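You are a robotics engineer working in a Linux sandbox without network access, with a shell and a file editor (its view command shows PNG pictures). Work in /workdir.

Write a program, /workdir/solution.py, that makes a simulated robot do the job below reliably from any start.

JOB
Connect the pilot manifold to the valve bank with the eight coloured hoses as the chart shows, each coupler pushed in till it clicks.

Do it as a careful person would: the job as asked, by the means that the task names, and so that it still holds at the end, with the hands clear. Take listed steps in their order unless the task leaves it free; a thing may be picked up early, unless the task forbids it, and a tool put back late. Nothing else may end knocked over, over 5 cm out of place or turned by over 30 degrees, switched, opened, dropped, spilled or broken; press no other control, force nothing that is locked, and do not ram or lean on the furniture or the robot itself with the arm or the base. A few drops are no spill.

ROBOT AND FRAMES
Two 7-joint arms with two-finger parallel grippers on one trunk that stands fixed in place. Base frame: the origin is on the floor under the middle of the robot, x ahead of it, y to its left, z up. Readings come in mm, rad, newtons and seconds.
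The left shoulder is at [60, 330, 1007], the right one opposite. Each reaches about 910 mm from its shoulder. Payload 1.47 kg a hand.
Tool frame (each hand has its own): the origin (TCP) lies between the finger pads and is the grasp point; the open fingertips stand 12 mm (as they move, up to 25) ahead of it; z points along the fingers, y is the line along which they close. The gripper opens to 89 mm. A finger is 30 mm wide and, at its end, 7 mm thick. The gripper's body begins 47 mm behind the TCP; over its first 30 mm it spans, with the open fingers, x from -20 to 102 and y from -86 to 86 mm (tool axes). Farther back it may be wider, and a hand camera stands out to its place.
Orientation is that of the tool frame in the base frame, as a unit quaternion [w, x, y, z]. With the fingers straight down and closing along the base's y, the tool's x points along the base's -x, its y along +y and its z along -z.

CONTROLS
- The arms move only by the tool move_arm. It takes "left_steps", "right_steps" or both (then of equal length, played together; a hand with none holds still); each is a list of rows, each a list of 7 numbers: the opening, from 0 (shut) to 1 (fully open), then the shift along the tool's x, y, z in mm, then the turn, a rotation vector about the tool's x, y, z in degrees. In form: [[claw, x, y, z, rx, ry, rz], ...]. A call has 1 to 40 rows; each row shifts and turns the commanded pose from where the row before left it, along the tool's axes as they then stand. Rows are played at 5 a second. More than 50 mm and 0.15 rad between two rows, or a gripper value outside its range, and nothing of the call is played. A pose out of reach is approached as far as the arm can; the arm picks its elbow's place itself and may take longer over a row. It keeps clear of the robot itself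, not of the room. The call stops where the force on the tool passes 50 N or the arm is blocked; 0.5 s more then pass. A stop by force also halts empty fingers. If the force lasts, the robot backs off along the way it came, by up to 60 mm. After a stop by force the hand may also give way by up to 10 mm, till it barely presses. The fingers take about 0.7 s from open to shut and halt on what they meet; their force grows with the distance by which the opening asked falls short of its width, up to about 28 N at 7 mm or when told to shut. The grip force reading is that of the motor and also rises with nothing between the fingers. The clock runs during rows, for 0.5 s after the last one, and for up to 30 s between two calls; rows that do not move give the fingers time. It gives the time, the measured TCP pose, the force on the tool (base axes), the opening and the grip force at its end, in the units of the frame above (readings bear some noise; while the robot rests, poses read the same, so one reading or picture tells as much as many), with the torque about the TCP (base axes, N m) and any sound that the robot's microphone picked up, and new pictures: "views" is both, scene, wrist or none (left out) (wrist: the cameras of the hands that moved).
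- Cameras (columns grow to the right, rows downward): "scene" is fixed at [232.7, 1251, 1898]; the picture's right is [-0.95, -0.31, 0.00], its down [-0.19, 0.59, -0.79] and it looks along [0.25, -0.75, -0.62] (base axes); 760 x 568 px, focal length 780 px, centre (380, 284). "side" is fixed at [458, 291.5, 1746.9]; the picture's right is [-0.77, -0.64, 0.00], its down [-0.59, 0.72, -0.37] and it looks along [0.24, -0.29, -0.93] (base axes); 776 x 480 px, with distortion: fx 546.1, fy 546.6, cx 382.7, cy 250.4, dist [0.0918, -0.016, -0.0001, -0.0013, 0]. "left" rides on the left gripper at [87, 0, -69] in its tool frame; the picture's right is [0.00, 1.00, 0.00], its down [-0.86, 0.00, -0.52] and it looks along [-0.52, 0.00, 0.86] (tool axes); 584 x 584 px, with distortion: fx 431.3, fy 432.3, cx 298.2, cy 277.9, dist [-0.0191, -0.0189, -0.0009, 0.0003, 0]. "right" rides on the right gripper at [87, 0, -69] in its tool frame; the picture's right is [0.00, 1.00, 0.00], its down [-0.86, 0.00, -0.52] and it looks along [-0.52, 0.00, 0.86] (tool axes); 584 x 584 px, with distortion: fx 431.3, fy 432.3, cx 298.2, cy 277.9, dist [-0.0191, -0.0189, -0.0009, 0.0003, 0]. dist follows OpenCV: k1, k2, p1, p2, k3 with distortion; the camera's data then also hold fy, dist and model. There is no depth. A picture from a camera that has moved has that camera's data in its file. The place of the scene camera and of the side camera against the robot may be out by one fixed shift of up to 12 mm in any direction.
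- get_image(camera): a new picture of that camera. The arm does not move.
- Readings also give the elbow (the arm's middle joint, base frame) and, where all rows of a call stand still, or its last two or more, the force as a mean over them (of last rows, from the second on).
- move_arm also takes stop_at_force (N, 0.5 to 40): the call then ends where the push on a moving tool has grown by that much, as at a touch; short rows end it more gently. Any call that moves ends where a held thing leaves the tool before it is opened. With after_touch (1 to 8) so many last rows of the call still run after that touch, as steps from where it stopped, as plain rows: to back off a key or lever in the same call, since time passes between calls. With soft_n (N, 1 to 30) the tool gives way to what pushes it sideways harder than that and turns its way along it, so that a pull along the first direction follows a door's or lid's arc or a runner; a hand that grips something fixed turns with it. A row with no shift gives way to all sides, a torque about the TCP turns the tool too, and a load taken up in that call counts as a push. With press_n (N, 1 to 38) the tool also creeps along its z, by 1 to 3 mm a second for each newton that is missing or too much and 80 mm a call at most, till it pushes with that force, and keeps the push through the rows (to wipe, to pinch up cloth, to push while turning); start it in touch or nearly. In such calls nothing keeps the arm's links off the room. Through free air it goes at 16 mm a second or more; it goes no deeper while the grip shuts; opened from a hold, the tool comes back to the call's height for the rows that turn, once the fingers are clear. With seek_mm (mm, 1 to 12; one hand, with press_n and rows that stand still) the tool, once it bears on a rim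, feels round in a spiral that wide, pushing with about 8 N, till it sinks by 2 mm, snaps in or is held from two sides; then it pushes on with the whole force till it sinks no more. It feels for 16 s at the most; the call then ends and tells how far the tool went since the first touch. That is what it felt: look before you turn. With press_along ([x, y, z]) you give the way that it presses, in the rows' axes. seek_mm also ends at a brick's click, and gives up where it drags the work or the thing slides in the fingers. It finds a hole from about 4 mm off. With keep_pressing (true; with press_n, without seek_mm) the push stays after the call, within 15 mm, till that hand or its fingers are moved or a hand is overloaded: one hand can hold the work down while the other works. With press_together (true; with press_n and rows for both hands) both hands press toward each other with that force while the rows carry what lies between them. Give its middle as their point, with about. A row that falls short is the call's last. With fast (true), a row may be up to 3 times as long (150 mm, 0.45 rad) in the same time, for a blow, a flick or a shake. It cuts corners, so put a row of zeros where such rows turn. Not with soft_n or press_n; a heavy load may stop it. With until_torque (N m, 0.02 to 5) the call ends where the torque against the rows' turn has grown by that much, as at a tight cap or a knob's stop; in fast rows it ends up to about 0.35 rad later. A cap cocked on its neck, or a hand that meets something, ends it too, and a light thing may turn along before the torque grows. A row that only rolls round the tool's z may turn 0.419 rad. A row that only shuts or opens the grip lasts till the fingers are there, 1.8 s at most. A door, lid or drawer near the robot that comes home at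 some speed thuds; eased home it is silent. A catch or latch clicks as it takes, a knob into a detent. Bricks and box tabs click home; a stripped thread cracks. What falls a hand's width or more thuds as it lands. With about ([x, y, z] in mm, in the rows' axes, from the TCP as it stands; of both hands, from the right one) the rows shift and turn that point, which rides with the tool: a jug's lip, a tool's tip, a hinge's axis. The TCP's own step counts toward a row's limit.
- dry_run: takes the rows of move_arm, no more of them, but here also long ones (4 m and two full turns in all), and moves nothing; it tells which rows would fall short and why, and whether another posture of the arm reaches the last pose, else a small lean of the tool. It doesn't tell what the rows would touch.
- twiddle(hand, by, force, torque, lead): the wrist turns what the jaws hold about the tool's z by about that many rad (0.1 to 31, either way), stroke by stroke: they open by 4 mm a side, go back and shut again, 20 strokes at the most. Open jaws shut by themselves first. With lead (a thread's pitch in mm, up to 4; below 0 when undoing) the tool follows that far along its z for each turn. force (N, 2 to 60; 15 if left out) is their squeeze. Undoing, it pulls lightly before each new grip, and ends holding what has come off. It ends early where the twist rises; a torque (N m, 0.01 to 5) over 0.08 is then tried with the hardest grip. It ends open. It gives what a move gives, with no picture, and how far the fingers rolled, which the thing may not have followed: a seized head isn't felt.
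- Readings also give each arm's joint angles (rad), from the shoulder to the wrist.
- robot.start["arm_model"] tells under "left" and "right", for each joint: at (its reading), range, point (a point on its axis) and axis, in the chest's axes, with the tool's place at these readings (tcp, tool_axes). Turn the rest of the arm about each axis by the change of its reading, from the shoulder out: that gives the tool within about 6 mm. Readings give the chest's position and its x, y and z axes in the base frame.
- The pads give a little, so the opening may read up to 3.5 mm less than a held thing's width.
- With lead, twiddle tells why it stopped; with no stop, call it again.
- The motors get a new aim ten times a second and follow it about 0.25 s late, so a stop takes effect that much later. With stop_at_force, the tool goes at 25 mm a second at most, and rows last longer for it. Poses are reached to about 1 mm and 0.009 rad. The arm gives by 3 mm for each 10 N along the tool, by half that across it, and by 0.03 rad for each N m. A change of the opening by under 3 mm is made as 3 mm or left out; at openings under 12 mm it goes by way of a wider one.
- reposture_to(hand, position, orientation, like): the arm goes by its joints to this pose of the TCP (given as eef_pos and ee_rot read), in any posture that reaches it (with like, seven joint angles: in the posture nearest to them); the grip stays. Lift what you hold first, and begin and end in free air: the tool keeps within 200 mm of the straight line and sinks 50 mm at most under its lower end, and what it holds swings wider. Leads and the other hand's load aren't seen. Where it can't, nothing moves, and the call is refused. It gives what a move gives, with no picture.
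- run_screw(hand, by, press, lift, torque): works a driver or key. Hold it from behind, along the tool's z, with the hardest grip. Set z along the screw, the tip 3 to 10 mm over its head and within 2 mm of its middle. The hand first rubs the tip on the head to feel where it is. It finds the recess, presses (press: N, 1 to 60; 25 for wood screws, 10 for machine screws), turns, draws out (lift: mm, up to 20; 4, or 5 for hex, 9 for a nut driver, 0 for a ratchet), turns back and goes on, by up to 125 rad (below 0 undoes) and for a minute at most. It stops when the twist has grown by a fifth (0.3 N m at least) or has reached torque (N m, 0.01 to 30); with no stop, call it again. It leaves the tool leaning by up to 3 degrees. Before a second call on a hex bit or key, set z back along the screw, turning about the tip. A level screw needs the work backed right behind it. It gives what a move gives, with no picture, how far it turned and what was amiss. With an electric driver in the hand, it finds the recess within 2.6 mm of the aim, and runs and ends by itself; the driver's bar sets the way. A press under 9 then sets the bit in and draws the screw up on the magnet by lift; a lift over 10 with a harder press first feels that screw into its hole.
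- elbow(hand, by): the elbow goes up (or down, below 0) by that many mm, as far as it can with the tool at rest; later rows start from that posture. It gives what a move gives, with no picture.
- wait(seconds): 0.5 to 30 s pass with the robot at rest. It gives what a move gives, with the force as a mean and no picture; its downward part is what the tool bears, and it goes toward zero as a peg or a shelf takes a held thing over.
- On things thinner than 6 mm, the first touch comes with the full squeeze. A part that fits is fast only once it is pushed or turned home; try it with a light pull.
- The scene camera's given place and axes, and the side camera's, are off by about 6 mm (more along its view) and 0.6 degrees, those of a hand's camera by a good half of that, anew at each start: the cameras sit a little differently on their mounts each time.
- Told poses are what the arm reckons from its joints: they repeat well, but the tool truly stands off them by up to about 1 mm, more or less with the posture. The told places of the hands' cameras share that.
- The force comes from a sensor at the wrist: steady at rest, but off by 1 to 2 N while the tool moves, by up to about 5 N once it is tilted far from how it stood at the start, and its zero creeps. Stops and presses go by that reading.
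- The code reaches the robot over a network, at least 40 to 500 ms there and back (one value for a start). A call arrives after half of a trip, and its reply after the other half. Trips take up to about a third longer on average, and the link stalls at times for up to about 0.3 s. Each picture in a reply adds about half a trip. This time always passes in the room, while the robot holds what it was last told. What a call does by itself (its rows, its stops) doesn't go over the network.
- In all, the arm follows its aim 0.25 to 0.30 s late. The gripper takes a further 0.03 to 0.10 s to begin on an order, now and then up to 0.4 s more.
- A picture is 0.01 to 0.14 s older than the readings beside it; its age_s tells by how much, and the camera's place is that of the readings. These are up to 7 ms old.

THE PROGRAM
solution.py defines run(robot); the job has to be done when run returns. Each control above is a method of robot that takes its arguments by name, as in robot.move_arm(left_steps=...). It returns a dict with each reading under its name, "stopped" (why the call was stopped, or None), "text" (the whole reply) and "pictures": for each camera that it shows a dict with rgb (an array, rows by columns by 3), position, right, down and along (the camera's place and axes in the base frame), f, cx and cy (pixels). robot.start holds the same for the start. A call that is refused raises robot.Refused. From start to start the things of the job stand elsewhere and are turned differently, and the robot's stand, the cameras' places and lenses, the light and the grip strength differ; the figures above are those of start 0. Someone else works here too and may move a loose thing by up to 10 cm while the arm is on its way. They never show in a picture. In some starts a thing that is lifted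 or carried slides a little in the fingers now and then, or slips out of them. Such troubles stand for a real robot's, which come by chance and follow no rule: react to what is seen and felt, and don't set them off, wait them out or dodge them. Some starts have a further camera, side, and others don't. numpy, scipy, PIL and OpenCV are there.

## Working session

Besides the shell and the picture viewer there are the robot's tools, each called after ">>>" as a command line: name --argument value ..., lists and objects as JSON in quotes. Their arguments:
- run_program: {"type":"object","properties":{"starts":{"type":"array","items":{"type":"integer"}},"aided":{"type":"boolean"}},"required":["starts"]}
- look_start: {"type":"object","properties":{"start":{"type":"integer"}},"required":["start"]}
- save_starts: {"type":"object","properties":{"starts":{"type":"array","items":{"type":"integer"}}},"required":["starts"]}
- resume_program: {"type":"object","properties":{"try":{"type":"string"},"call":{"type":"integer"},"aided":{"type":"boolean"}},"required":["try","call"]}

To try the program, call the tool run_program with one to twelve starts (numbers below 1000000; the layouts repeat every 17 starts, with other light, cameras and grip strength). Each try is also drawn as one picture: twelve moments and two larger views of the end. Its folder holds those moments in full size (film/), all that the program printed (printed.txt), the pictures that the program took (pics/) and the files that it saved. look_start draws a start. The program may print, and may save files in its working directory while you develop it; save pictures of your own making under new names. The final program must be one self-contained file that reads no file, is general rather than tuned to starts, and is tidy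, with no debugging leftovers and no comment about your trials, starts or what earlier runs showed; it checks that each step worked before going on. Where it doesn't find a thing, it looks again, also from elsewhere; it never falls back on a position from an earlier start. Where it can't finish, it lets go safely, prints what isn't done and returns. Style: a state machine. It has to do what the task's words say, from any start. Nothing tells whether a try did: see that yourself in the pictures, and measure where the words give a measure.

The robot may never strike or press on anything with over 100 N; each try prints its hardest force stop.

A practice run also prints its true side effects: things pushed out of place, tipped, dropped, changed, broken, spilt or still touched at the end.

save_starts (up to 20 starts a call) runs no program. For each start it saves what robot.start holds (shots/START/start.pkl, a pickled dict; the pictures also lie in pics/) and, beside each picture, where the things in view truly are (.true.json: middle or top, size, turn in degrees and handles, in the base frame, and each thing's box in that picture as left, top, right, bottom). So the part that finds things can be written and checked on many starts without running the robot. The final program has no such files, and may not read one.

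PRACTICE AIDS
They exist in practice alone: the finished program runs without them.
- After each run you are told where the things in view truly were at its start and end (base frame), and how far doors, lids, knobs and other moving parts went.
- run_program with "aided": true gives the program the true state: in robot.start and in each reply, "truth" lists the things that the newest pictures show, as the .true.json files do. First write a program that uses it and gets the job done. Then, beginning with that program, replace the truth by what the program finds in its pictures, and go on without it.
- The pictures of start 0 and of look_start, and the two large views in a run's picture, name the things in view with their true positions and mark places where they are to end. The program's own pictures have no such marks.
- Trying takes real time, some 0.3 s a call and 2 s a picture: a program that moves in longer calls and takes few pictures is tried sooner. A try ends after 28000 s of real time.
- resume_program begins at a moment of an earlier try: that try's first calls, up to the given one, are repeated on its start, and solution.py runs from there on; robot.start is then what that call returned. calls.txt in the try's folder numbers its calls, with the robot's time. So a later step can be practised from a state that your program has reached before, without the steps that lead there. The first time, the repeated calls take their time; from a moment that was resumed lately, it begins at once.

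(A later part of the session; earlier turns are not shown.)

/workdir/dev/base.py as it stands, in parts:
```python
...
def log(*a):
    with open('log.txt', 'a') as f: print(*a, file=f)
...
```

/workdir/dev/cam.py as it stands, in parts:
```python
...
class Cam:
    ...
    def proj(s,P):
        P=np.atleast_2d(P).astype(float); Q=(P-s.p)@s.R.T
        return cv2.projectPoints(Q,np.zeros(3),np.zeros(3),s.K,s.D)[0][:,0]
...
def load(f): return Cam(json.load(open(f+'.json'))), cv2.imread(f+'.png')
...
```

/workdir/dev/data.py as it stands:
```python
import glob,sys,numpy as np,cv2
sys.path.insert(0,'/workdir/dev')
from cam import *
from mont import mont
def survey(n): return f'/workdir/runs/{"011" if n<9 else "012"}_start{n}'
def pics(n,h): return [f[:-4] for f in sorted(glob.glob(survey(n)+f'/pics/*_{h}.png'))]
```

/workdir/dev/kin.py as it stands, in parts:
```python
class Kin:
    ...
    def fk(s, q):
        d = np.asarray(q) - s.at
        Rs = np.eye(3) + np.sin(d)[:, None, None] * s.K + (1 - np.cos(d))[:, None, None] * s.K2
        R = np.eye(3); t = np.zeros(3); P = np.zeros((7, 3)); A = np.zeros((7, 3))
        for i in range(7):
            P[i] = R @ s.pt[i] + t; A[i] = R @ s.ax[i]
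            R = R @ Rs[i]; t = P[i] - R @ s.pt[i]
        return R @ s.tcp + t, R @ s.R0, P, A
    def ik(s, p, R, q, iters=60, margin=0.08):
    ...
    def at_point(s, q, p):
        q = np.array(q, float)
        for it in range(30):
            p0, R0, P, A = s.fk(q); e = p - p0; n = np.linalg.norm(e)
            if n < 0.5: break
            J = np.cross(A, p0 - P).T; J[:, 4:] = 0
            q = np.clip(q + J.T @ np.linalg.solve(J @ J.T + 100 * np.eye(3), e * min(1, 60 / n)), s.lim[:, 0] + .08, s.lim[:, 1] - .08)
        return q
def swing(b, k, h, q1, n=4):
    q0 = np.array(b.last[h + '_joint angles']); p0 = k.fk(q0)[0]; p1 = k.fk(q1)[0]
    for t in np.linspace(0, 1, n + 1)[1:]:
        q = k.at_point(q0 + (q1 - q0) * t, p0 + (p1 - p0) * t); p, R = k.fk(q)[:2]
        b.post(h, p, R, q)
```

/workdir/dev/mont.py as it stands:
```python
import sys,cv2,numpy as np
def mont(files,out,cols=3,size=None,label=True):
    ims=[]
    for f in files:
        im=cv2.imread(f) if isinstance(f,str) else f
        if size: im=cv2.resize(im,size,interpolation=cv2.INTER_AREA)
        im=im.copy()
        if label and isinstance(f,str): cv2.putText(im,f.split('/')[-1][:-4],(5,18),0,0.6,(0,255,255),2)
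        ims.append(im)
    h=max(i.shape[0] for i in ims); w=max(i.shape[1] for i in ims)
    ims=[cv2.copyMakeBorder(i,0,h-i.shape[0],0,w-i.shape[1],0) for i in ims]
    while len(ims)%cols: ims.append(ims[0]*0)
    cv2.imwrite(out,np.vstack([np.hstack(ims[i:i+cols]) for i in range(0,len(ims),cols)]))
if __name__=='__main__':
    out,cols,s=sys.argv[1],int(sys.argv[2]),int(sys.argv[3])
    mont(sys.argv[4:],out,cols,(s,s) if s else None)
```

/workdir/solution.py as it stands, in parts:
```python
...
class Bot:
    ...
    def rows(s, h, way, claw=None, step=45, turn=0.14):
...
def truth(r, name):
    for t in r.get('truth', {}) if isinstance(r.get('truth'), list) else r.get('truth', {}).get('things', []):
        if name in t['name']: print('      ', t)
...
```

View /workdir/tmp/m.png

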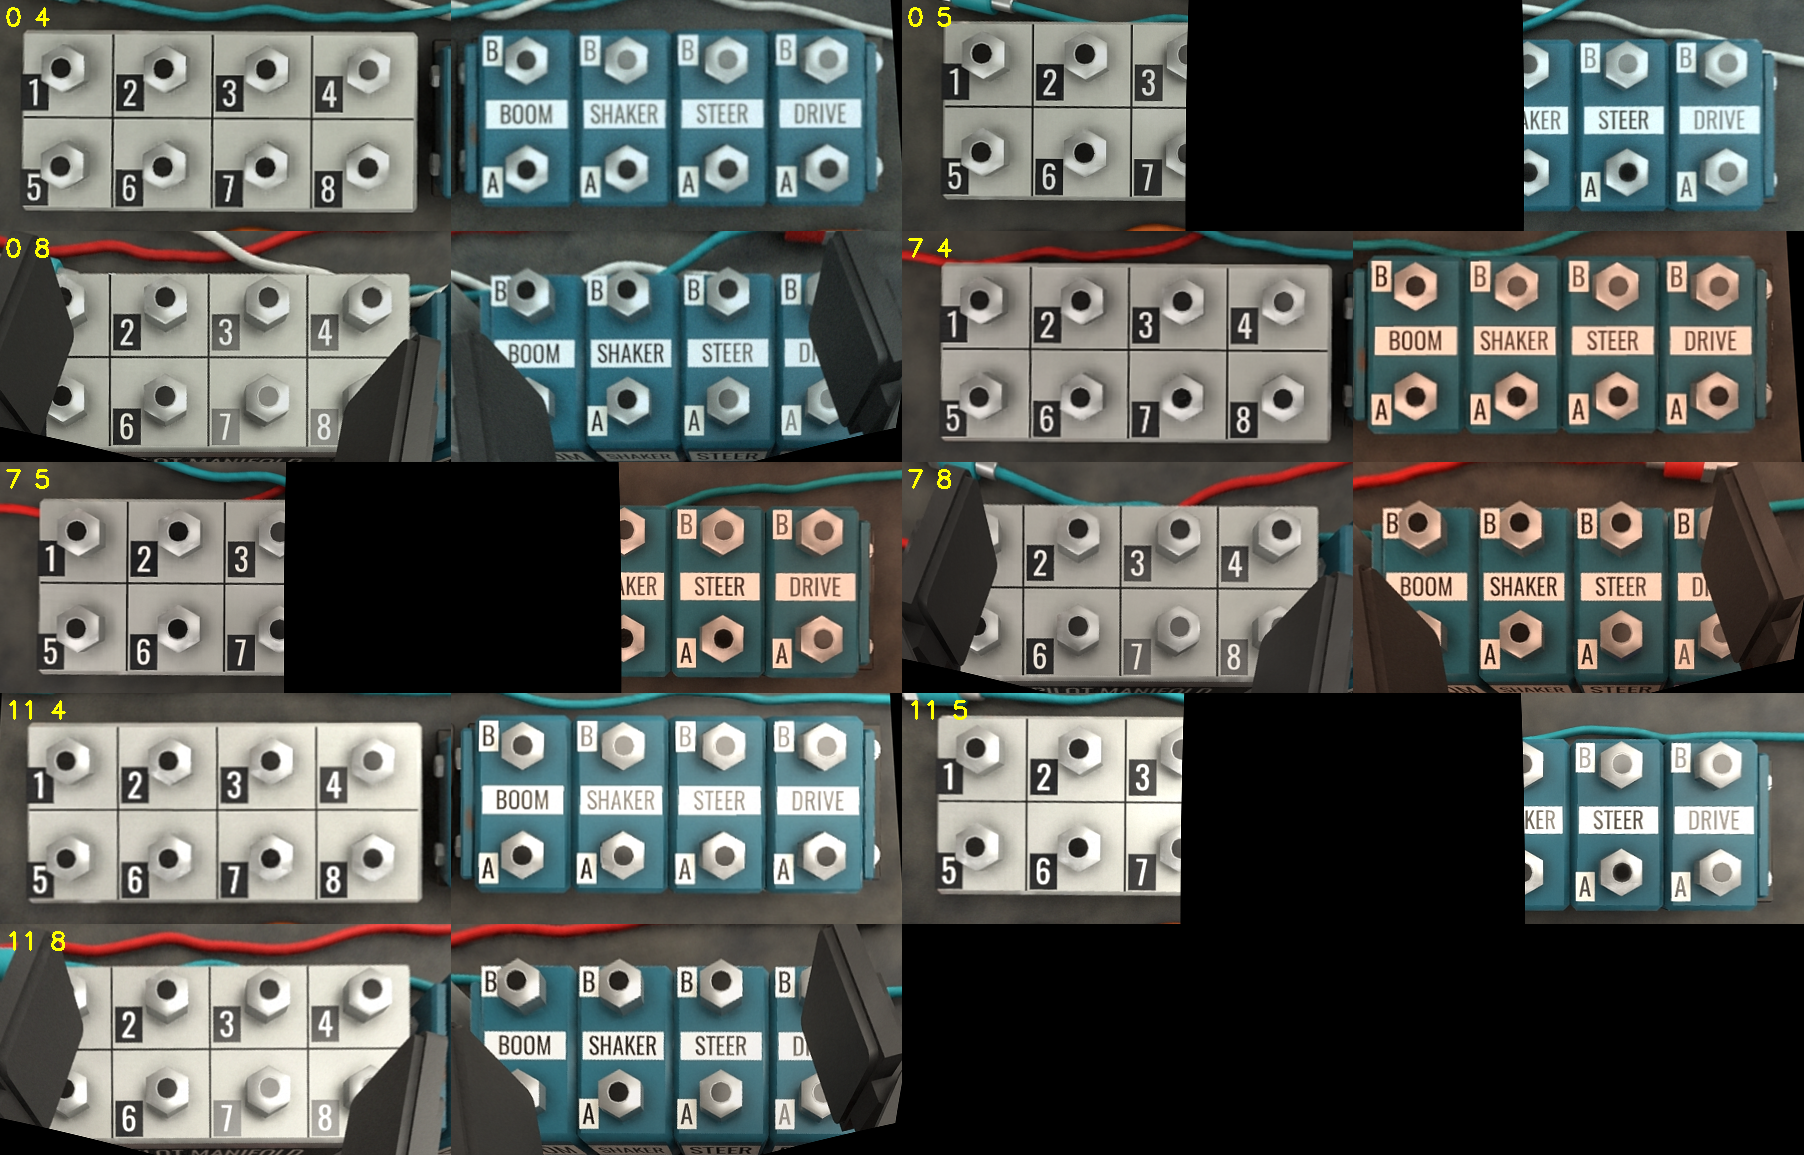

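```bash
cd /workdir && cat > dev/ba.py <<'E'
import sys; sys.path.insert(0,'dev')
from data import *
from scipy.optimize import least_squares
from scipy.spatial.transform import Rotation as Rot
from scipy import ndimage
np.set_printoptions(precision=2,suppress=True,linewidth=200)
def discs(c,im,z=789,x0=640,x1=765,y0=-215,y1=215,k=2):
    g=cv2.cvtColor(im,cv2.COLOR_BGR2GRAY).astype(np.float32)
    X,Y=np.meshgrid(np.arange(x0,x1,1/k),np.arange(y0,y1,1/k),indexing='ij')
    uv=c.proj(np.c_[X.ravel(),Y.ravel(),np.full(X.size,z)]).reshape(*X.shape,2).astype(np.float32)
    o=np.log(cv2.remap(g,uv[...,0],uv[...,1],cv2.INTER_LINEAR,borderMode=cv2.BORDER_CONSTANT,borderValue=0)+40)
    o=cv2.GaussianBlur(o,(0,0),0.8)
    sh=lambda r,a: cv2.warpAffine(o,np.float32([[1,0,-r*k*np.cos(a)],[0,1,-r*k*np.sin(a)]]),o.shape[::-1],borderMode=cv2.BORDER_REPLICATE)
    D=np.array([sh(5.6,a)-sh(3.3,a) for a in np.arange(16)*np.pi/8])
    s=np.sort(D,0)[:8].mean(0)
    mx=(s==ndimage.maximum_filter(s,21))&(s>0.04)
    out=[]
    for i,j in zip(*np.nonzero(mx)):
        # refine: circle through the steepest rise along rays
        a=np.arange(24)*np.pi/12; r=np.arange(2.6,6.3,0.1)*k; ci,cj=float(i),float(j)
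        for it in range(2):
            pr=ndimage.map_coordinates(np.exp(o),[ci+np.outer(np.sin(a),r),cj+np.outer(np.cos(a),r)],order=1)
            d=np.clip(np.gradient(pr,axis=1),0,None)**3; rr=(d*r).sum(1)/(d.sum(1)+1e-9)
            A=np.c_[np.sin(a),np.cos(a),np.ones(24)]; f=np.linalg.lstsq(A,rr,rcond=None)[0]; ci+=f[0]; cj+=f[1]
        out.append([x0+ci/k,y0+cj/k,s[i,j],f[2]/k,np.std(rr-A@f)/k])
    return np.array(out).reshape(-1,5)
NOM=np.array([[x,y] for x in (723,680) for y in (171,126,81,36)]+[[x,y] for x in (726,677) for y in (-34,-79,-124,-169)],float)
def corr(c,m):
    import copy; d=copy.copy(c); d.p=c.p+m[:3]@c.R; d.R=Rot.from_rotvec(np.radians(m[3:6])).as_matrix()@c.R; return d
def observe(n,h,ks):
    obs=[]
    for k in ks:
        c,im=load(pics(n,h)[k]); d=discs(c,im)
        d=d[(d[:,4]<0.35)&(abs(d[:,3]-4.4)<0.7)]
        if not len(d): continue
        dist=np.linalg.norm(d[:,None,:2]-NOM[None],axis=2)
        for j in range(16):
            i=dist[:,j].argmin()
            if dist[i,j]<14: obs.append((k,c,j,c.proj([d[i,0],d[i,1],789])[0],d[i]))
    return obs
if __name__=='__main__':
    allP=[]
    for n in range(17):
        O={h:observe(n,h,[1,2,4,5,6,7,8,9]) for h in ('left','right')}
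        def res(v):
            P=np.c_[v[13:].reshape(16,2),np.full(16,v[12])]; r=[]
            for hi,h in enumerate(O):
                for k in set(o[0] for o in O[h]):
                    oo=[o for o in O[h] if o[0]==k]; c=corr(oo[0][1],v[6*hi:6*hi+6])
                    Q=P[[o[2] for o in oo]]
                    r.append(((c.proj(Q)-np.array([o[3] for o in oo]))*np.linalg.norm(Q-c.p,axis=1)[:,None]/431).ravel())
            return np.concatenate(r+[v[:12]*np.tile([.1,.1,.1,1,1,1],2)*0.5,(v[13:]-NOM.ravel())*.01])
        s=least_squares(res,np.r_[np.zeros(12),789,NOM.ravel()],loss='soft_l1',f_scale=0.5)
        P=s.x[13:].reshape(16,2); allP.append(P)
        print(n,[len(o) for o in O.values()],'rms %.2f max %.2f'%(np.sqrt(np.mean(s.fun[:-44]**2)),abs(s.fun[:-44]).max()),s.x[:12],'z %.1f'%s.x[12],P.mean(0), 'r %.2f'%np.mean([o[4][3] for o in O['left']]))
    A=np.array(allP); print(A.mean(0).T,A.std(0).T, (A-A.mean(1,keepdims=True)).std(0).T,sep='\n')
E
time python dev/ba.py
```

```text
0 [56, 59] rms 0.45 max 1.83 [ 5.27  1.47  3.46 -0.33 -0.14 -0.19  0.12  1.74 -1.44 -0.08  0.09 -0.16] z 789.1 [701.69  -1.22] r 4.62
1 [53, 57] rms 0.24 max 0.71 [-0.23 -1.23  2.98  0.22  0.08 -0.2   0.07 -1.81  2.65  0.16  0.26  0.21] z 789.3 [701.72   0.09] r 4.53
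2 [61, 59] rms 0.45 max 1.78 [-0.53  1.71 -6.17 -0.59 -0.33 -0.02 -2.12  0.84 -2.34  0.34  0.29 -0.49] z 788.9 [701.85   1.31] r 4.33
3 [53, 57] rms 0.53 max 3.08 [-0.51  0.16  2.05 -0.46 -0.08 -0.56  0.91 -3.3   5.41 -0.08 -0.14  0.03] z 789.7 [702.34  -0.4 ] r 4.49
4 [56, 57] rms 0.39 max 1.51 [-2.18 -3.17 -4.72  0.31  0.22 -0.2   0.95 -0.81  4.95  0.3   0.24  0.13] z 789.5 [702.04  -0.02] r 4.37
5 [53, 58] rms 0.42 max 1.42 [-1.32  0.52  9.9  -0.4  -0.18 -0.22 -0.19  1.74 -3.7   0.52 -0.19  0.12] z 789.0 [702.05   1.03] r 4.54
6 [54, 58] rms 0.47 max 1.90 [ 1.69 -1.38  2.19  0.24  0.21  0.38  0.97  0.6   7.42 -0.41  0.7  -0.27] z 789.7 [701.68  -0.33] r 4.56
7 [54, 57] rms 0.67 max 2.58 [-0.31 -0.83  0.05  0.1   0.02  0.41  3.05  1.6   0.22 -0.07 -0.17 -0.24] z 789.6 [702.55  -0.44] r 4.55
8 [55, 59] rms 0.16 max 0.51 [-0.02  1.78 -1.54  0.13 -0.05  0.35 -3.94  0.07 -0.48 -0.01 -0.07 -0.07] z 789.3 [702.17   0.36] r 4.45
9 [54, 63] rms 0.32 max 1.02 [-2.35 -1.81  7.98  0.02 -0.17 -0.2  -3.54  0.3  -5.6  -0.56 -0.07 -0.06] z 789.3 [702.18  -0.3 ] r 4.58
10 [57, 63] rms 0.50 max 1.88 [-1.63  1.36 -4.39 -0.15  0.02 -0.25 -2.24 -2.19 -5.39  0.53  0.01 -0.27] z 789.1 [702.55   0.16] r 4.40
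11 [57, 55] rms 1.05 max 13.14 [ 4.04 -0.73  1.12  0.1  -0.05 -0.37  4.46  3.41  1.87  0.02  0.39 -0.1 ] z 788.6 [702.54  -1.18] r 4.42
12 [56, 59] rms 0.23 max 0.69 [-0.2   0.05  4.74  0.33 -0.22  0.1  -1.79  0.92  1.37  0.23  0.13  0.19] z 789.7 [702.03   0.08] r 4.56
13 [56, 60] rms 0.37 max 1.71 [-1.65  1.23 -2.87 -0.2  -0.16  0.14  0.89 -0.53 -4.58  0.21  0.35 -0.28] z 789.7 [701.12  -0.07] r 4.44
14 [54, 59] rms 0.39 max 1.49 [-0.94 -3.    2.37 -0.1   0.06  0.12 -1.26 -1.16 -0.22  0.32 -0.36 -0.02] z 789.1 [702.31  -1.38] r 4.51
15 [57, 62] rms 1.04 max 12.12 [ 1.52 -1.25  2.01  0.09 -0.08 -0.15 -2.01 -2.61 -4.65  0.3   0.09 -0.12] z 788.4 [702.17  -0.79] r 4.55
16 [55, 61] rms 0.28 max 1.12 [-1.89 -0.09 -1.64 -0.01 -0.28 -0.29  1.65 -3.32 -6.51  0.4  -0.23 -0.13] z 789.1 [702.51  -0.04] r 4.44
[[ 724.26  724.17  724.2   724.14  680.15  680.12  680.18  680.08  727.09  726.99  726.91  726.91  677.06  677.09  677.06  676.99]
 [ 170.77  124.64   78.66   32.63  170.84  124.75   78.72   32.71  -33.33  -79.3  -125.05 -170.96  -33.18  -79.17 -124.92 -170.79]]
[[0.57 0.57 0.55 0.53 0.53 0.47 0.49 0.49 0.51 0.41 0.43 0.5  0.47 0.43 0.4  0.46]
 [0.67 0.68 0.71 0.74 0.62 0.64 0.73 0.74 0.77 0.74 0.81 0.84 0.77 0.79 0.81 0.85]]
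[[0.43 0.35 0.27 0.23 0.4  0.27 0.2  0.19 0.2  0.17 0.35 0.47 0.21 0.23 0.34 0.47]
 [0.32 0.24 0.17 0.13 0.35 0.28 0.21 0.19 0.12 0.14 0.31 0.42 0.15 0.2  0.29 0.4 ]]
real	0m47.010s
user	1m15.307s
sys	0m8.060s
```

```bash
cd /workdir && cat > dev/base2.py <<'E'
import numpy as np, cv2, pickle, time
from scipy.spatial.transform import Rotation as Rot
np.set_printoptions(precision=2, suppress=True, linewidth=200)
def log(*a):
    with open('log.txt', 'a') as f: print(*a, file=f)
def unit(v):
    v = np.asarray(v, float); return v / np.linalg.norm(v)
def vec(*a): return np.array(a, float)
def rot(axis, deg): return Rot.from_rotvec(unit(axis) * np.radians(deg)).as_matrix()
X, Y, Z = np.eye(3)
def ins(yaw, th): return rot(Z, yaw) @ rot(Y, -th) @ np.diag([1., -1, -1])
ALPHA = 12
def hold(up, ahead, lean=ALPHA):
    u = unit(up); w = unit(np.asarray(ahead, float) - u * (u @ ahead))
    return np.column_stack([u, np.cross(w, u), w]) @ rot(Y, -lean)
class Bot:
    def __init__(s, robot):
        s.robot = robot; s.last = dict(robot.start); s.claw = {h: min(1, robot.start[h + '_finger_gap'] / 89) for h in ('left', 'right')}; s.n = 0; s.t0 = time.time()
        st = robot.start if 'arm_model' in robot.start else pickle.load(open('/workdir/shots/0/start.pkl', 'rb'))
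        s.kin = {h: Kin(st, h) for h in ('left', 'right')}; s.truth = robot.start.get('truth')
    def pose(s, h):
        q = s.last[h + '_ee_rot']
        return np.array(s.last[h + '_eef_pos'], float), Rot.from_quat([q[1], q[2], q[3], q[0]]).as_matrix()
    def note(s, r, hands=(), tag=''):
        s.n += 1
        if 'time' in r: s.last = {**s.last, **r}
        if r.get('truth'): s.truth = r['truth']
        log(f'#{s.n} {tag} t={r.get("time")} real={time.time()-s.t0:.0f} stop={r.get("stopped")} heard={r.get("heard")}', [(k, v) for k, v in r.items() if 'went' in k] or '')
        for h in hands: log('    ', h, r[h + '_eef_pos'], 'F', r[h + '_force'], 'gap', r[h + '_finger_gap'], 'q', np.round(r[h + '_joint angles'], 2))
        return r
    def move(s, ways, claw={}, step=45, turn=0.14, still=0, tag='', **kw):
        s.claw.update(claw); at = {h: s.pose(h) for h in ways}; rows = {h: [] for h in ways}
        for i in range(len(next(iter(ways.values())))):
            to = {h: (np.asarray(w[i][0], float), at[h][1] if w[i][1] is None else w[i][1]) for h, w in ways.items()}
            rv = {h: Rot.from_matrix(at[h][1].T @ to[h][1]).as_rotvec() for h in ways}
            n = max(1, *(int(np.ceil(max(np.linalg.norm(to[h][0] - at[h][0]) / step, np.linalg.norm(rv[h]) / turn))) for h in ways))
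            for h in ways:
                d = (to[h][0] - at[h][0]) / n; R = at[h][1]
                for _ in range(n):
                    rows[h].append([s.claw[h], *map(float, R.T @ d), *map(float, np.degrees(rv[h] / n))]); R = R @ Rot.from_rotvec(rv[h] / n).as_matrix()
            at = to
        for h in ways: rows[h] += [[s.claw[h], 0, 0, 0, 0, 0, 0]] * still
        while len(rows[h]) > 40:
            s.note(s.robot.move_arm(**{h + '_steps': r[:40] for h, r in rows.items()})); rows = {h: r[40:] for h, r in rows.items()}
        r = s.note(s.robot.move_arm(**{h + '_steps': r for h, r in rows.items()}, **kw), ways, tag)
        for h in ways:
            p, R = s.pose(h); e = p - at[h][0]; a = np.degrees(Rot.from_matrix(R.T @ at[h][1]).magnitude())
            if np.linalg.norm(e) > 3 or a > 1.5: log('     ERR', h, e, round(a, 1))
        return r
    def go(s, h, way, claw=None, **kw): return s.move({h: way}, {} if claw is None else {h: claw}, **kw)
    def grip(s, h, claw, n=1, **kw):
        s.claw[h] = claw
        return s.note(s.robot.move_arm(**{h + '_steps': [[claw, 0, 0, 0, 0, 0, 0]] * n}, **kw), [h], 'grip')
    def pic(s, cam): return s.note(s.robot.get_image(camera=cam), (), 'pic ' + cam)
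    def wait(s, t): return s.note(s.robot.wait(seconds=t), (), 'wait')
    def post(s, h, p, R, like):
        q = Rot.from_matrix(R).as_quat()
        return s.note(s.robot.reposture_to(hand=h, position=[float(v) for v in p], orientation=[float(q[3]), *map(float, q[:3])], like=[float(v) for v in like]), [h], f'post like {np.round(like, 2)}')
    def swing(s, h, p, R, seed, n=3):
        k = s.kin[h]; q1, ok = k.ik(np.asarray(p, float), R, seed); assert ok
        q0 = np.array(s.last[h + '_joint angles']); p0 = k.fk(q0)[0]
        for t in np.linspace(0, 1, n + 1)[1:]:
            q = k.at_point(q0 + (q1 - q0) * t, p0 + (p - p0) * t); s.post(h, *k.fk(q)[:2], q)
    def things(s, name):
        T = s.truth if isinstance(s.truth, list) else s.truth.get('things', [])
        return [t for t in T if name in t['name']]
    def tell(s, name):
        for t in s.things(name): log('      T', t['name'], t['centre'], 'yaw', t.get('yaw'), 'tilt', t.get('tilt'))
UPPER = [0, 0, 0, 2, 0, 1, 0]
LOWER = [-0.27, 0.81, 0.70, 2.37, 0.02, -1.24, -0.50]
SIDE = dict(left=1, right=-1); OTHER = dict(left='right', right='left')
PORT = {str(i + 1): vec(702 + (22 if i < 4 else -22), 171 - 46 * (i % 4), 789.3) for i in range(8)}
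PORT.update({f'{n} {r}': vec(702 + (25 if r == 'B' else -25), -33 - 46 * i, 789.3) for i, n in enumerate(['BOOM', 'SHAKER', 'STEER', 'DRIVE']) for r in 'AB'})
E
python - <<'E'
s=open('/workdir/dev/kin.py').read()
open('/workdir/dev/kin2.py','w').write(s[:s.index('def swing')])
E
cat > dev/e4.py <<'E'
def take(b, A, c, up):
    s = SIDE[A]; R = hold(up, -Z); g = c + unit(up) * 6.5; p = g - R[:, 2] * 19.5; 
    b.go(A, [(p + Z * 110, R)], claw=0.42); b.go(A, [(p + Z * 40, R)], views='wrist')
    b.go(A, [(p + Z * 4, R)], step=20); b.go(A, [(p - Z * 4, R)], stop_at_force=4, tag='touch')
    b.go(A, [(b.pose(A)[0] + Z * 1.5, None)]); b.grip(A, 0, views='wrist')
    return R
def hang(b, A):
    s = SIDE[A]; p, R = b.pose(A)
    b.go(A, [(p + Z * 25, R), (vec(640, s * 480, 880), hold(-s * Y, -Z)), (vec(630, s * 470, 1130), hold(-s * Y, X * .6 - Z)), (vec(620, s * 320, 1330), hold(-s * Y - Z * .4, X - Z * .6))], step=35, views='scene', tag='hang')
def catch(b, A, col):
    s = SIDE[A]; B = OTHER[A]; R = ins(s * 45, 90 - ALPHA)
    b.swing(B, vec(620, s * 250, 880) - R[:, 2] * 130, R, LOWER)
    b.grip(B, 1)
    for i in range(6):
        b.pic(B); b.tell(col + ' coupler'); b.wait(0.5)
    b.pic('scene'); b.tell(col + ' coupler')
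    c = np.array(min(b.things(col + ' coupler'), key=lambda t: t['centre'][2])['centre']); g = c + Z * 6.5; p = g - R[:, 2] * 15
    b.go(B, [(p - R[:, 2] * 50, R)], views='wrist'); b.tell(col + ' coupler')
    b.go(B, [(p, R)], views='wrist'); b.tell(col + ' coupler'); b.grip(B, 0, views='wrist'); b.tell(col + ' coupler')
def carry(b, A, yaws):
    s = SIDE[A]; B = OTHER[A]
    b.move({A: [(vec(600, s * 120, 1170), hold(-s * Y + Z * .3, X - Z * .6))], B: [(vec(590, -s * 110, 900), ins(yaws[B], 90 - ALPHA))]}, step=35, views='scene')
    b.swing(A, vec(600, s * 130, 900), ins(yaws[A], 90 - ALPHA), LOWER)
    b.pic('scene'); b.pic('side')
def tip(b, h, col):
    p, R = b.pose(h); t = min(b.things(col + ' coupler'), key=lambda t: np.linalg.norm(t['centre'] - p))
    o = np.array(t['centre']) - Z * 26.5; log('   in hand', R.T @ (o - p), 'tilt', t['tilt']); return R.T @ (o - p)
def plug(b, col, ports, yaws):
    Rs = {h: ins(yaws[h], 90 - ALPHA) for h in ports}; o = {h: tip(b, h, col) for h in ports}
    at = lambda h, dz, back=0: (PORT[ports[h]] + Z * dz - Rs[h] @ o[h] - X * back, Rs[h])
    b.move({h: [at(h, 25, 80), at(h, 25)] for h in ports}, step=30, views='both')
    b.move({h: [at(h, 5)] for h in ports}, step=10, views='wrist'); b.tell(col + ' coupler')
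    for h in ports:
        b.go(h, [at(h, -10)], stop_at_force=5, tag='enter')
        if b.pose(h)[0][2] > at(h, -5)[0][2]:
            b.note(b.robot.move_arm(**{h + '_steps': [[0] * 7] * 2}, press_n=15, seek_mm=5, press_along=[float(v) for v in Rs[h].T @ -Z]), [h], 'seek')
    b.pic('scene'); b.tell(col + ' coupler')
    for h in ports:
        b.go(h, [at(h, -16)], stop_at_force=8, tag='seat'); p = b.pose(h)[0]
        b.grip(h, 0.3); b.go(h, [(p + Z * 28 + rot(Z, yaws[h]) @ X * 4, None)], views='wrist'); b.grip(h, 0, views='wrist')
        for i in range(5):
            r = b.go(h, [(b.pose(h)[0] - Z * 15, None)], stop_at_force=10, tag='push')
            if r.get('heard'): break
        b.pic(h); b.tell(col + ' coupler')
        b.go(h, [(b.pose(h)[0] + Z * 8, None)], claw=0.3)
    b.move({h: [(b.pose(h)[0] - rot(Z, yaws[h]) @ X * 110 + Z * 20, None), (vec(560, SIDE[h] * 280, 950), ins(0, 78))] for h in ports}, step=30, views='both'); b.pic('side')
def run(robot):
    b = Bot(robot)
    for h in SIDE: b.swing(h, vec(600, 300 * SIDE[h], 1000), ins(0, 31), UPPER)
    b.pic('scene'); b.tell('coupler')
    for col, A, ports in (('blue', 'right', dict(left='2', right='SHAKER A')), ('orange', 'left', dict(left='5', right='BOOM A'))):
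        s = SIDE[A]
        if b.last[A + '_joint angles'][5] < 0: b.swing(A, vec(600, 300 * s, 1000), ins(0, 31), UPPER)
        b.pic('scene'); t = max(b.things(col + ' coupler'), key=lambda t: t['centre'][1] * s)
        take(b, A, np.array(t['centre']), rot(Z, t['yaw']) @ (-s * Y))
        hang(b, A); catch(b, A, col); yaws = dict(left=-20, right=15)
        carry(b, A, yaws); plug(b, col, ports, yaws)
E
cat dev/base2.py dev/kin2.py dev/e4.py > solution.py
```

```text
(no output)
```

>>> run_program --starts '[8]' --aided true

```text
start 8: the program ran to its end; ended at 168 s after 136 calls; force stops 0; side effects: none; picture: runs/013_start8/film.png
truly, at the start (base frame, mm): red pilot hose middle [794.0, 63.0, 745.0]; red coupler middle [743.0, 304.0, 747.0], turned 5.0 degrees; red coupler middle [816.0, -179.0, 747.0], turned -11.0 degrees; blue pilot hose middle [588.0, -65.0, 743.0]; blue coupler middle [594.0, 183.0, 747.0], turned -1.0 degrees; blue coupler middle [583.0, -314.0, 747.0], turned -1.0 degrees; yellow pilot hose middle [883.0, -66.0, 743.0]; yellow coupler middle [899.0, 182.0, 747.0], turned -4.0 degrees; yellow coupler middle [868.0, -314.0, 747.0], turned -4.0 degrees; green pilot hose middle [538.0, -27.0, 743.0]; green coupler middle [544.0, 221.0, 747.0], turned -1.0 degrees; green coupler middle [532.0, -276.0, 747.0], turned -1.0 degrees; orange pilot hose middle [624.0, 24.0, 743.0]; orange coupler middle [629.0, 273.0, 747.0], turned -1.0 degrees; orange coupler middle [619.0, -224.0, 747.0], turned -1.0 degrees; white pilot hose middle [771.0, -150.0, 743.0]
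truly, at the end (base frame, mm): red pilot hose middle [794.0, 63.0, 745.0]; red coupler middle [743.0, 304.0, 747.0], turned 5.0 degrees; red coupler middle [816.0, -179.0, 747.0], turned -11.0 degrees; blue pilot hose middle [681.0, 61.0, 847.0]; blue coupler middle [607.0, 51.0, 747.0], turned -16.0 degrees; blue coupler middle [677.0, -79.0, 805.0], turned -101.0 degrees; yellow pilot hose middle [883.0, -66.0, 743.0]; yellow coupler middle [899.0, 182.0, 747.0], turned -4.0 degrees; yellow coupler middle [868.0, -314.0, 747.0], turned -4.0 degrees; green pilot hose middle [538.0, -27.0, 743.0]; green coupler middle [544.0, 221.0, 747.0], turned -1.0 degrees; green coupler middle [531.0, -276.0, 747.0], turned -2.0 degrees; orange pilot hose middle [670.0, 56.0, 841.0]; orange coupler middle [680.0, 170.0, 805.0], turned 9.0 degrees; orange coupler middle [614.0, 122.0, 749.0], turned -179.0 degrees; white pilot hose middle [771.0, -150.0, 743.0]
```

```bash
cd /workdir && sed -n '26,200p' runs/013_start8/log.txt | cut -c1-170 | sed 's/ stop=None//; s/ heard=None//'
```

```text
     right [583.3, -303.6, 876.0] F [-0.2, -0.1, 0.1] gap 37.2 q [ 0.09  0.3   0.04  1.94 -0.27  0.95 -1.26]
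#10  t=15.7 real=12 
     right [583.1, -303.1, 806.7] F [0.3, -0.1, 0.4] gap 37.2 q [ 0.09  0.42  0.03  1.98 -0.31  0.8  -1.21]
#11  t=16.9 real=13 
     right [582.7, -304.2, 769.7] F [0.1, -0.2, 0.2] gap 37.2 q [ 0.09  0.49  0.02  1.99 -0.33  0.72 -1.18]
#12 touch t=18.0 real=14 stop=stopped in row 1 (right hand): the force on the tool changed by as much as was asked; the commanded pose now lies on the row's line, as far 
     right [582.8, -302.9, 767.3] F [-0.5, -0.2, 0.8] gap 37.2 q [ 0.09  0.5   0.02  1.99 -0.34  0.71 -1.18]
     ERR right [-0.38  0.55  5.23] 0.2
#13  t=18.9 real=14 
     right [582.5, -303.9, 768.3] F [-0.2, -0.2, -0.1] gap 37.2 q [ 0.09  0.5   0.02  1.99 -0.34  0.71 -1.18]
#14 grip t=19.9 real=16 
     right [582.5, -303.8, 768.2] F [-0.1, -0.2, -0.1] gap 16.4 q [ 0.09  0.5   0.02  1.99 -0.34  0.71 -1.18]
#15 hang t=25.3 real=28 
     right [620.0, -321.4, 1329.9] F [0.1, -0.2, -1.4] gap 16.4 q [-0.22 -0.29  0.29  1.85 -0.77  0.6  -1.14]
#16 post like [ 0.12 -0.04  0.22  2.48 -0.03 -0.07 -0.14] t=26.9 real=31 
     left [576.7, 146.8, 969.0] F [0.2, 1.8, -0.4] gap 88.8 q [ 0.23 -0.04  0.08  2.48 -0.16 -0.06 -0.03]
#17 post like [ 0.09  0.3   0.52  2.42  0.04 -0.57 -0.41] t=28.3 real=34 
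     left [553.6, -7.1, 937.6] F [1.4, 1.9, -0.2] gap 88.8 q [ 0.12  0.3   0.49  2.42  0.03 -0.56 -0.4 ]
#18 post like [ 0.21  0.97  0.81  2.05  0.11 -1.07 -0.68] t=30.1 real=38 
     left [530.0, -160.6, 907.3] F [1.9, 2.8, 0.4] gap 88.8 q [ 0.18  0.99  0.85  2.04  0.11 -1.08 -0.73]
#19 grip t=31.0 real=40 
     left [530.1, -160.4, 907.2] F [1.9, 3.0, 0.5] gap 88.8 q [ 0.18  0.99  0.85  2.04  0.11 -1.08 -0.73]
#20 pic left t=None real=41 
      T blue coupler [677.0, -363.0, 863.0] yaw -4.0 tilt 17
      T blue coupler [638.0, -334.0, 1324.0] yaw 148.0 tilt 111
#21 wait t=32.3 real=43 
#22 pic left t=None real=44 
      T blue coupler [672.0, -270.0, 856.0] yaw -5.0 tilt 6
      T blue coupler [638.0, -334.0, 1324.0] yaw 148.0 tilt 112
#23 wait t=33.9 real=47 
#24 pic left t=None real=48 
      T blue coupler [665.0, -249.0, 857.0] yaw -5.0 tilt 5
      T blue coupler [638.0, -334.0, 1324.0] yaw 148.0 tilt 112
#25 wait t=35.2 real=50 
#26 pic left t=None real=51 
      T blue coupler [656.0, -232.0, 858.0] yaw -4.0 tilt 5
      T blue coupler [638.0, -334.0, 1324.0] yaw 148.0 tilt 112
#27 wait t=36.5 real=53 
#28 pic left t=None real=54 
      T blue coupler [645.0, -217.0, 860.0] yaw -3.0 tilt 5
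      T blue coupler [638.0, -334.0, 1324.0] yaw 148.0 tilt 112
#29 wait t=37.8 real=56 
#30 pic left t=None real=57 
      T blue coupler [638.0, -211.0, 861.0] yaw -3.0 tilt 6
      T blue coupler [638.0, -334.0, 1324.0] yaw 148.0 tilt 112
#31 wait t=39.2 real=60 
#32 pic scene t=None real=61 
      T blue coupler [631.0, -209.0, 862.0] yaw -2.0 tilt 6
      T blue coupler [638.0, -334.0, 1324.0] yaw 148.0 tilt 112
#33  t=40.4 real=63 
     left [585.8, -164.3, 881.0] F [1.5, 3.3, 0.6] gap 88.8 q [ 0.19  1.1   0.78  1.85  0.   -0.96 -0.7 ]
      T blue coupler [657.0, -238.0, 858.0] yaw -4.0 tilt 4
      T blue coupler [638.0, -334.0, 1324.0] yaw 148.0 tilt 112
#34  t=41.5 real=66 
     left [620.5, -197.9, 872.3] F [1.5, 2.9, 0.3] gap 88.8 q [ 0.28  1.2   0.76  1.6   0.   -0.84 -0.72]
      T blue coupler [675.0, -282.0, 856.0] yaw -5.0 tilt 7
      T blue coupler [638.0, -334.0, 1324.0] yaw 148.0 tilt 112
#35 grip t=43.1 real=70 
     left [620.3, -198.2, 872.1] F [1.4, 3.0, 0.5] gap 0.0 q [ 0.28  1.2   0.76  1.6   0.   -0.84 -0.72]
      T blue coupler [611.0, -264.0, 856.0] yaw -1.0 tilt 3
      T blue coupler [638.0, -334.0, 1324.0] yaw 148.0 tilt 112
#36  t=46.0 real=77 
     right [600.6, -120.0, 1168.7] F [-0.2, 0.1, -0.5] gap 16.4 q [-0.2  -0.23  0.59  2.09 -0.8   0.43 -0.26]
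     left [592.1, 109.9, 899.9] F [1.1, 3.6, 0.4] gap 0.0 q [-0.27  0.84  0.79  2.42  0.09 -1.32 -0.57]
#37 post like [-0.29 -0.14  0.56  2.37 -0.47 -0.17 -0.34] t=47.6 real=81 
     right [600.3, -124.0, 1079.0] F [-0.1, -0.2, -0.2] gap 16.4 q [-0.3  -0.14  0.56  2.37 -0.48 -0.17 -0.33]
#38 post like [-0.33  0.24  0.64  2.52 -0.15 -0.76 -0.43] t=49.1 real=84 
     right [600.5, -126.9, 989.2] F [-0.1, 0.1, -0.3] gap 16.8 q [-0.29  0.23  0.59  2.52 -0.17 -0.76 -0.4 ]
#39 post like [-0.21  0.81  0.73  2.4   0.17 -1.35 -0.52] t=50.7 real=86 
     right [599.8, -130.2, 900.4] F [0.0, 0.0, -0.2] gap 16.8 q [-0.2   0.8   0.71  2.4   0.17 -1.35 -0.5 ]
#40 pic scene t=None real=87 
#41 pic side t=None real=89 
   in hand [-144.21  152.42  113.44] tilt 39
   in hand [-30.88   0.27  27.75] tilt 0
#42  t=54.5 real=98 
     left [700.4, 295.2, 978.4] F [1.2, 3.6, 0.5] gap 0.0 q [-0.81  0.66  0.77  2.23 -0.49 -0.8  -0.21]
     right [656.4, -84.2, 851.1] F [-0.2, -0.1, -0.4] gap 16.8 q [-0.04  1.03  0.64  2.07  0.17 -1.28 -0.57]
#43  t=56.8 real=103 
     left [700.1, 296.2, 959.3] F [1.0, 3.9, 0.8] gap 0.0 q [-0.78  0.72  0.74  2.22 -0.5  -0.84 -0.25]
     right [657.9, -84.8, 828.3] F [-0.1, -0.1, -0.3] gap 16.4 q [-0.02  1.1   0.61  2.02  0.14 -1.3  -0.56]
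      T blue coupler [614.0, -55.0, 747.0] yaw -5.0 tilt 90
      T blue coupler [678.0, -80.0, 819.0] yaw -135.0 tilt 1
#44 enter t=58.2 real=105 
     left [700.1, 296.1, 943.7] F [1.2, 3.7, 0.9] gap 0.0 q [-0.76  0.75  0.72  2.21 -0.5  -0.86 -0.27]
#45 enter t=59.4 real=107 
     right [656.5, -83.7, 815.5] F [0.4, -0.5, -0.1] gap 16.4 q [-0.01  1.14  0.6   2.    0.12 -1.32 -0.56]
#46 pic scene t=None real=108 
      T blue coupler [614.0, -55.0, 747.0] yaw -5.0 tilt 90
      T blue coupler [677.0, -79.0, 806.0] yaw -134.0 tilt 0
#47 seat t=60.5 real=110 
     left [699.9, 296.0, 937.5] F [1.7, 3.6, 1.0] gap 0.0 q [-0.74  0.76  0.7   2.21 -0.48 -0.88 -0.3 ]
#48 grip t=61.7 real=111 
     left [699.9, 295.8, 937.6] F [1.5, 3.4, 0.7] gap 26.8 q [-0.74  0.76  0.7   2.21 -0.48 -0.88 -0.3 ]
#49  t=62.6 real=113 
     left [703.3, 294.7, 965.1] F [1.3, 3.7, 1.2] gap 26.8 q [-0.77  0.69  0.74  2.22 -0.47 -0.82 -0.25]
#50 grip t=63.7 real=115 
     left [703.5, 294.5, 965.3] F [1.3, 3.5, 0.6] gap 0.0 q [-0.77  0.69  0.74  2.22 -0.47 -0.82 -0.25]
#51 push t=65.0 real=116 
     left [703.9, 295.1, 951.0] F [1.0, 3.4, 0.6] gap 0.0 q [-0.75  0.73  0.72  2.21 -0.47 -0.85 -0.27]
#52 push t=66.3 real=118 
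     left [703.7, 294.9, 935.2] F [1.3, 3.5, 0.8] gap 0.0 q [-0.73  0.77  0.7   2.2  -0.48 -0.87 -0.3 ]
#53 push t=67.6 real=119 
     left [703.6, 294.7, 920.3] F [1.0, 3.6, 0.6] gap 0.0 q [-0.73  0.83  0.7   2.19 -0.47 -0.89 -0.34]
#54 push t=68.8 real=120 
     left [703.8, 294.5, 905.8] F [1.2, 3.6, 0.5] gap 0.0 q [-0.71  0.87  0.68  2.17 -0.48 -0.91 -0.36]
#55 push t=70.1 real=122 
     left [703.6, 294.9, 890.5] F [0.7, 3.2, 0.4] gap 0.0 q [-0.7   0.91  0.66  2.16 -0.49 -0.93 -0.38]
#56 pic left t=None real=122 
      T blue coupler [614.0, -55.0, 747.0] yaw -5.0 tilt 90
      T blue coupler [677.0, -79.0, 806.0] yaw -134.0 tilt 0
#57  t=71.1 real=123 
     left [703.4, 295.1, 898.1] F [1.0, 3.5, 0.5] gap 26.8 q [-0.71  0.89  0.67  2.17 -0.48 -0.92 -0.36]
#58 seat t=72.0 real=125 
     right [656.9, -84.1, 813.4] F [-2.9, -1.9, 6.0] gap 16.4 q [-0.02  1.14  0.59  2.    0.1  -1.31 -0.54]
     ERR right [-0.01  0.01  4.12] 0.7
#59 grip t=73.5 real=127 
     right [656.8, -84.0, 813.5] F [-0.4, -0.1, 0.2] gap 26.4 q [-0.01  1.14  0.59  2.    0.1  -1.31 -0.54]
#60  t=74.5 real=129 
     right [660.8, -83.0, 837.3] F [-0.3, -0.1, 0.0] gap 26.4 q [-0.03  1.07  0.62  2.04  0.14 -1.27 -0.55]
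     ERR right [ 0.04  0.06 -4.1 ] 0.5
#61 grip t=75.7 real=131 
     right [660.7, -82.9, 837.3] F [-0.3, 0.0, 0.0] gap 16.4 q [-0.03  1.07  0.61  2.04  0.14 -1.27 -0.55]
#62 push t=77.0 real=133 stop=stopped in row 1 (right hand): the force on the tool changed by as much as was asked; the commanded pose now lies on the row's line, as far 
     right [661.1, -82.8, 837.2] F [-0.5, -0.3, 1.5] gap 16.4 q [-0.02  1.07  0.61  2.03  0.14 -1.28 -0.55]
     ERR right [ 0.4  0.1 14.9] 0.5
#63 push t=78.3 real=136 stop=stopped in row 1 (right hand): the force on the tool changed by as much as was asked; the commanded pose now lies on the row's line, as far 
     right [661.2, -82.6, 837.0] F [-0.6, -0.2, 2.8] gap 16.4 q [-0.02  1.07  0.6   2.03  0.14 -1.28 -0.54]
     ERR right [ 0.1  0.2 14.8] 0.1
#64 push t=79.6 real=138 stop=stopped in row 1 (right hand): the force on the tool changed by as much as was asked; the commanded pose now lies on the row's line, as far 
     right [661.2, -82.8, 836.8] F [-1.3, -0.4, 2.8] gap 16.4 q [-0.01  1.07  0.6   2.02  0.14 -1.29 -0.54]
     ERR right [ 0.  -0.2 14.8] 0.3
#65 push t=80.9 real=141 stop=stopped in row 1 (right hand): the force on the tool changed by as much as was asked; the commanded pose now lies on the row's line, as far 
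     right [661.2, -82.6, 836.4] F [-1.0, -0.7, 2.3] gap 14.4 q [-0.    1.07  0.59  2.02  0.14 -1.29 -0.54]
     ERR right [ 0.   0.2 14.6] 0.3
#66 push t=82.1 real=144 stop=stopped in row 1 (right hand): the force on the tool changed by as much as was asked; the commanded pose now lies on the row's line, as far 
     right [660.9, -82.6, 836.3] F [0.0, 0.1, 1.8] gap 14.4 q [-0.    1.07  0.59  2.03  0.15 -1.28 -0.53]
     ERR right [-0.3  0.  14.9] 0.5
#67 pic right t=None real=145 
      T blue coupler [614.0, -55.0, 747.0] yaw -5.0 tilt 90
      T blue coupler [677.0, -79.0, 804.0] yaw -103.0 tilt 1
#68  t=83.7 real=148 
     right [661.3, -82.9, 844.0] F [-0.3, -0.1, 0.0] gap 26.4 q [-0.01  1.04  0.6   2.04  0.16 -1.27 -0.53]
#69  t=86.7 real=152 
     left [560.6, 278.9, 950.6] F [0.7, 3.8, 0.7] gap 26.8 q [-0.57  0.51  0.84  2.71  0.27 -1.37 -0.39]
     right [560.4, -280.1, 950.1] F [-0.3, 0.0, 0.0] gap 26.4 q [-0.45  0.45  0.7   2.71  0.25 -1.35 -0.3 ]
#70 pic side t=None real=153 
#71 post like [-0.42  0.06  0.57  2.73  0.16 -0.77 -0.22] t=88.7 real=154 
     left [573.2, 287.1, 966.7] F [0.3, 2.9, 0.5] gap 26.8 q [-0.43  0.06  0.58  2.73  0.15 -0.78 -0.22]
#72 post like [-0.21 -0.13  0.29  2.58  0.05 -0.17 -0.06] t=90.2 real=155 
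     left [586.4, 293.2, 984.0] F [0.3, 2.0, 0.4] gap 26.8 q [-0.26 -0.13  0.29  2.58 -0.21 -0.18  0.16]
#73 post like [ 0.02 -0.1   0.04  2.28 -0.07  0.43  0.11] t=91.8 real=156 
     left [599.7, 299.9, 1000.0] F [0.0, 0.7, 0.3] gap 26.8 q [ 0.02 -0.1   0.04  2.28 -0.06  0.43  0.11]
#74 pic scene t=None real=157 
#75  t=95.5 real=159 
     left [629.8, 262.8, 875.5] F [-0.3, 0.3, 0.5] gap 36.8 q [ 0.1   0.46  0.11  1.7  -0.3   1.04 -1.24]
#76  t=96.5 real=161 
     left [627.8, 262.2, 806.0] F [-0.2, 0.2, 0.4] gap 36.8 q [ 0.1   0.56  0.09  1.75 -0.33  0.89 -1.18]
#77  t=97.6 real=162 
     left [629.5, 262.9, 771.1] F [-0.2, 0.3, 0.9] gap 36.8 q [ 0.11  0.63  0.08  1.76 -0.35  0.82 -1.16]
#78 touch t=98.8 real=163 stop=stopped in row 1 (left hand): the force on the tool changed by as much as was asked; the commanded pose now lies on the row's line, as far 
     left [628.9, 262.5, 766.5] F [0.0, 0.4, 0.9] gap 36.8 q [ 0.11  0.64  0.08  1.76 -0.35  0.82 -1.16]
     ERR left [0.08 0.05 4.43] 0.2
#79  t=99.7 real=163 
     left [628.9, 262.4, 767.6] F [-0.2, 0.4, 0.5] gap 36.8 q [ 0.11  0.64  0.08  1.76 -0.35  0.82 -1.16]
#80 grip t=101.0 real=165 
     left [629.0, 262.5, 767.6] F [0.2, 0.2, 0.5] gap 16.4 q [ 0.11  0.64  0.08  1.76 -0.35  0.82 -1.16]
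#81 hang t=106.5 real=178 
     left [622.0, 320.2, 1330.6] F [0.1, 3.8, -0.1] gap 16.4 q [-0.26 -0.29  0.33  1.84 -0.75  0.59 -1.15]
#82 post like [-0.25  0.52  0.76  2.64  0.2  -1.26 -0.43] t=108.4 real=181 
     right [550.7, -135.1, 935.1] F [-0.3, 0.0, 0.1] gap 26.4 q [-0.24  0.51  0.74  2.64  0.2  -1.25 -0.41]
#83 post like [-0.04  0.7   0.79  2.41  0.15 -1.16 -0.55] t=109.5 real=184 
     right [540.1, 12.4, 921.2] F [-0.4, 0.3, -0.2] gap 26.4 q [-0.08  0.74  0.85  2.41  0.16 -1.18 -0.61]
#84 post like [ 0.21  0.97  0.81  2.05  0.11 -1.07 -0.68] t=110.8 real=186 
     right [530.1, 158.6, 906.7] F [-0.5, 0.0, 0.0] gap 26.4 q [ 0.18  0.99  0.85  2.05  0.11 -1.08 -0.72]
#85 grip t=112.9 real=190 
```

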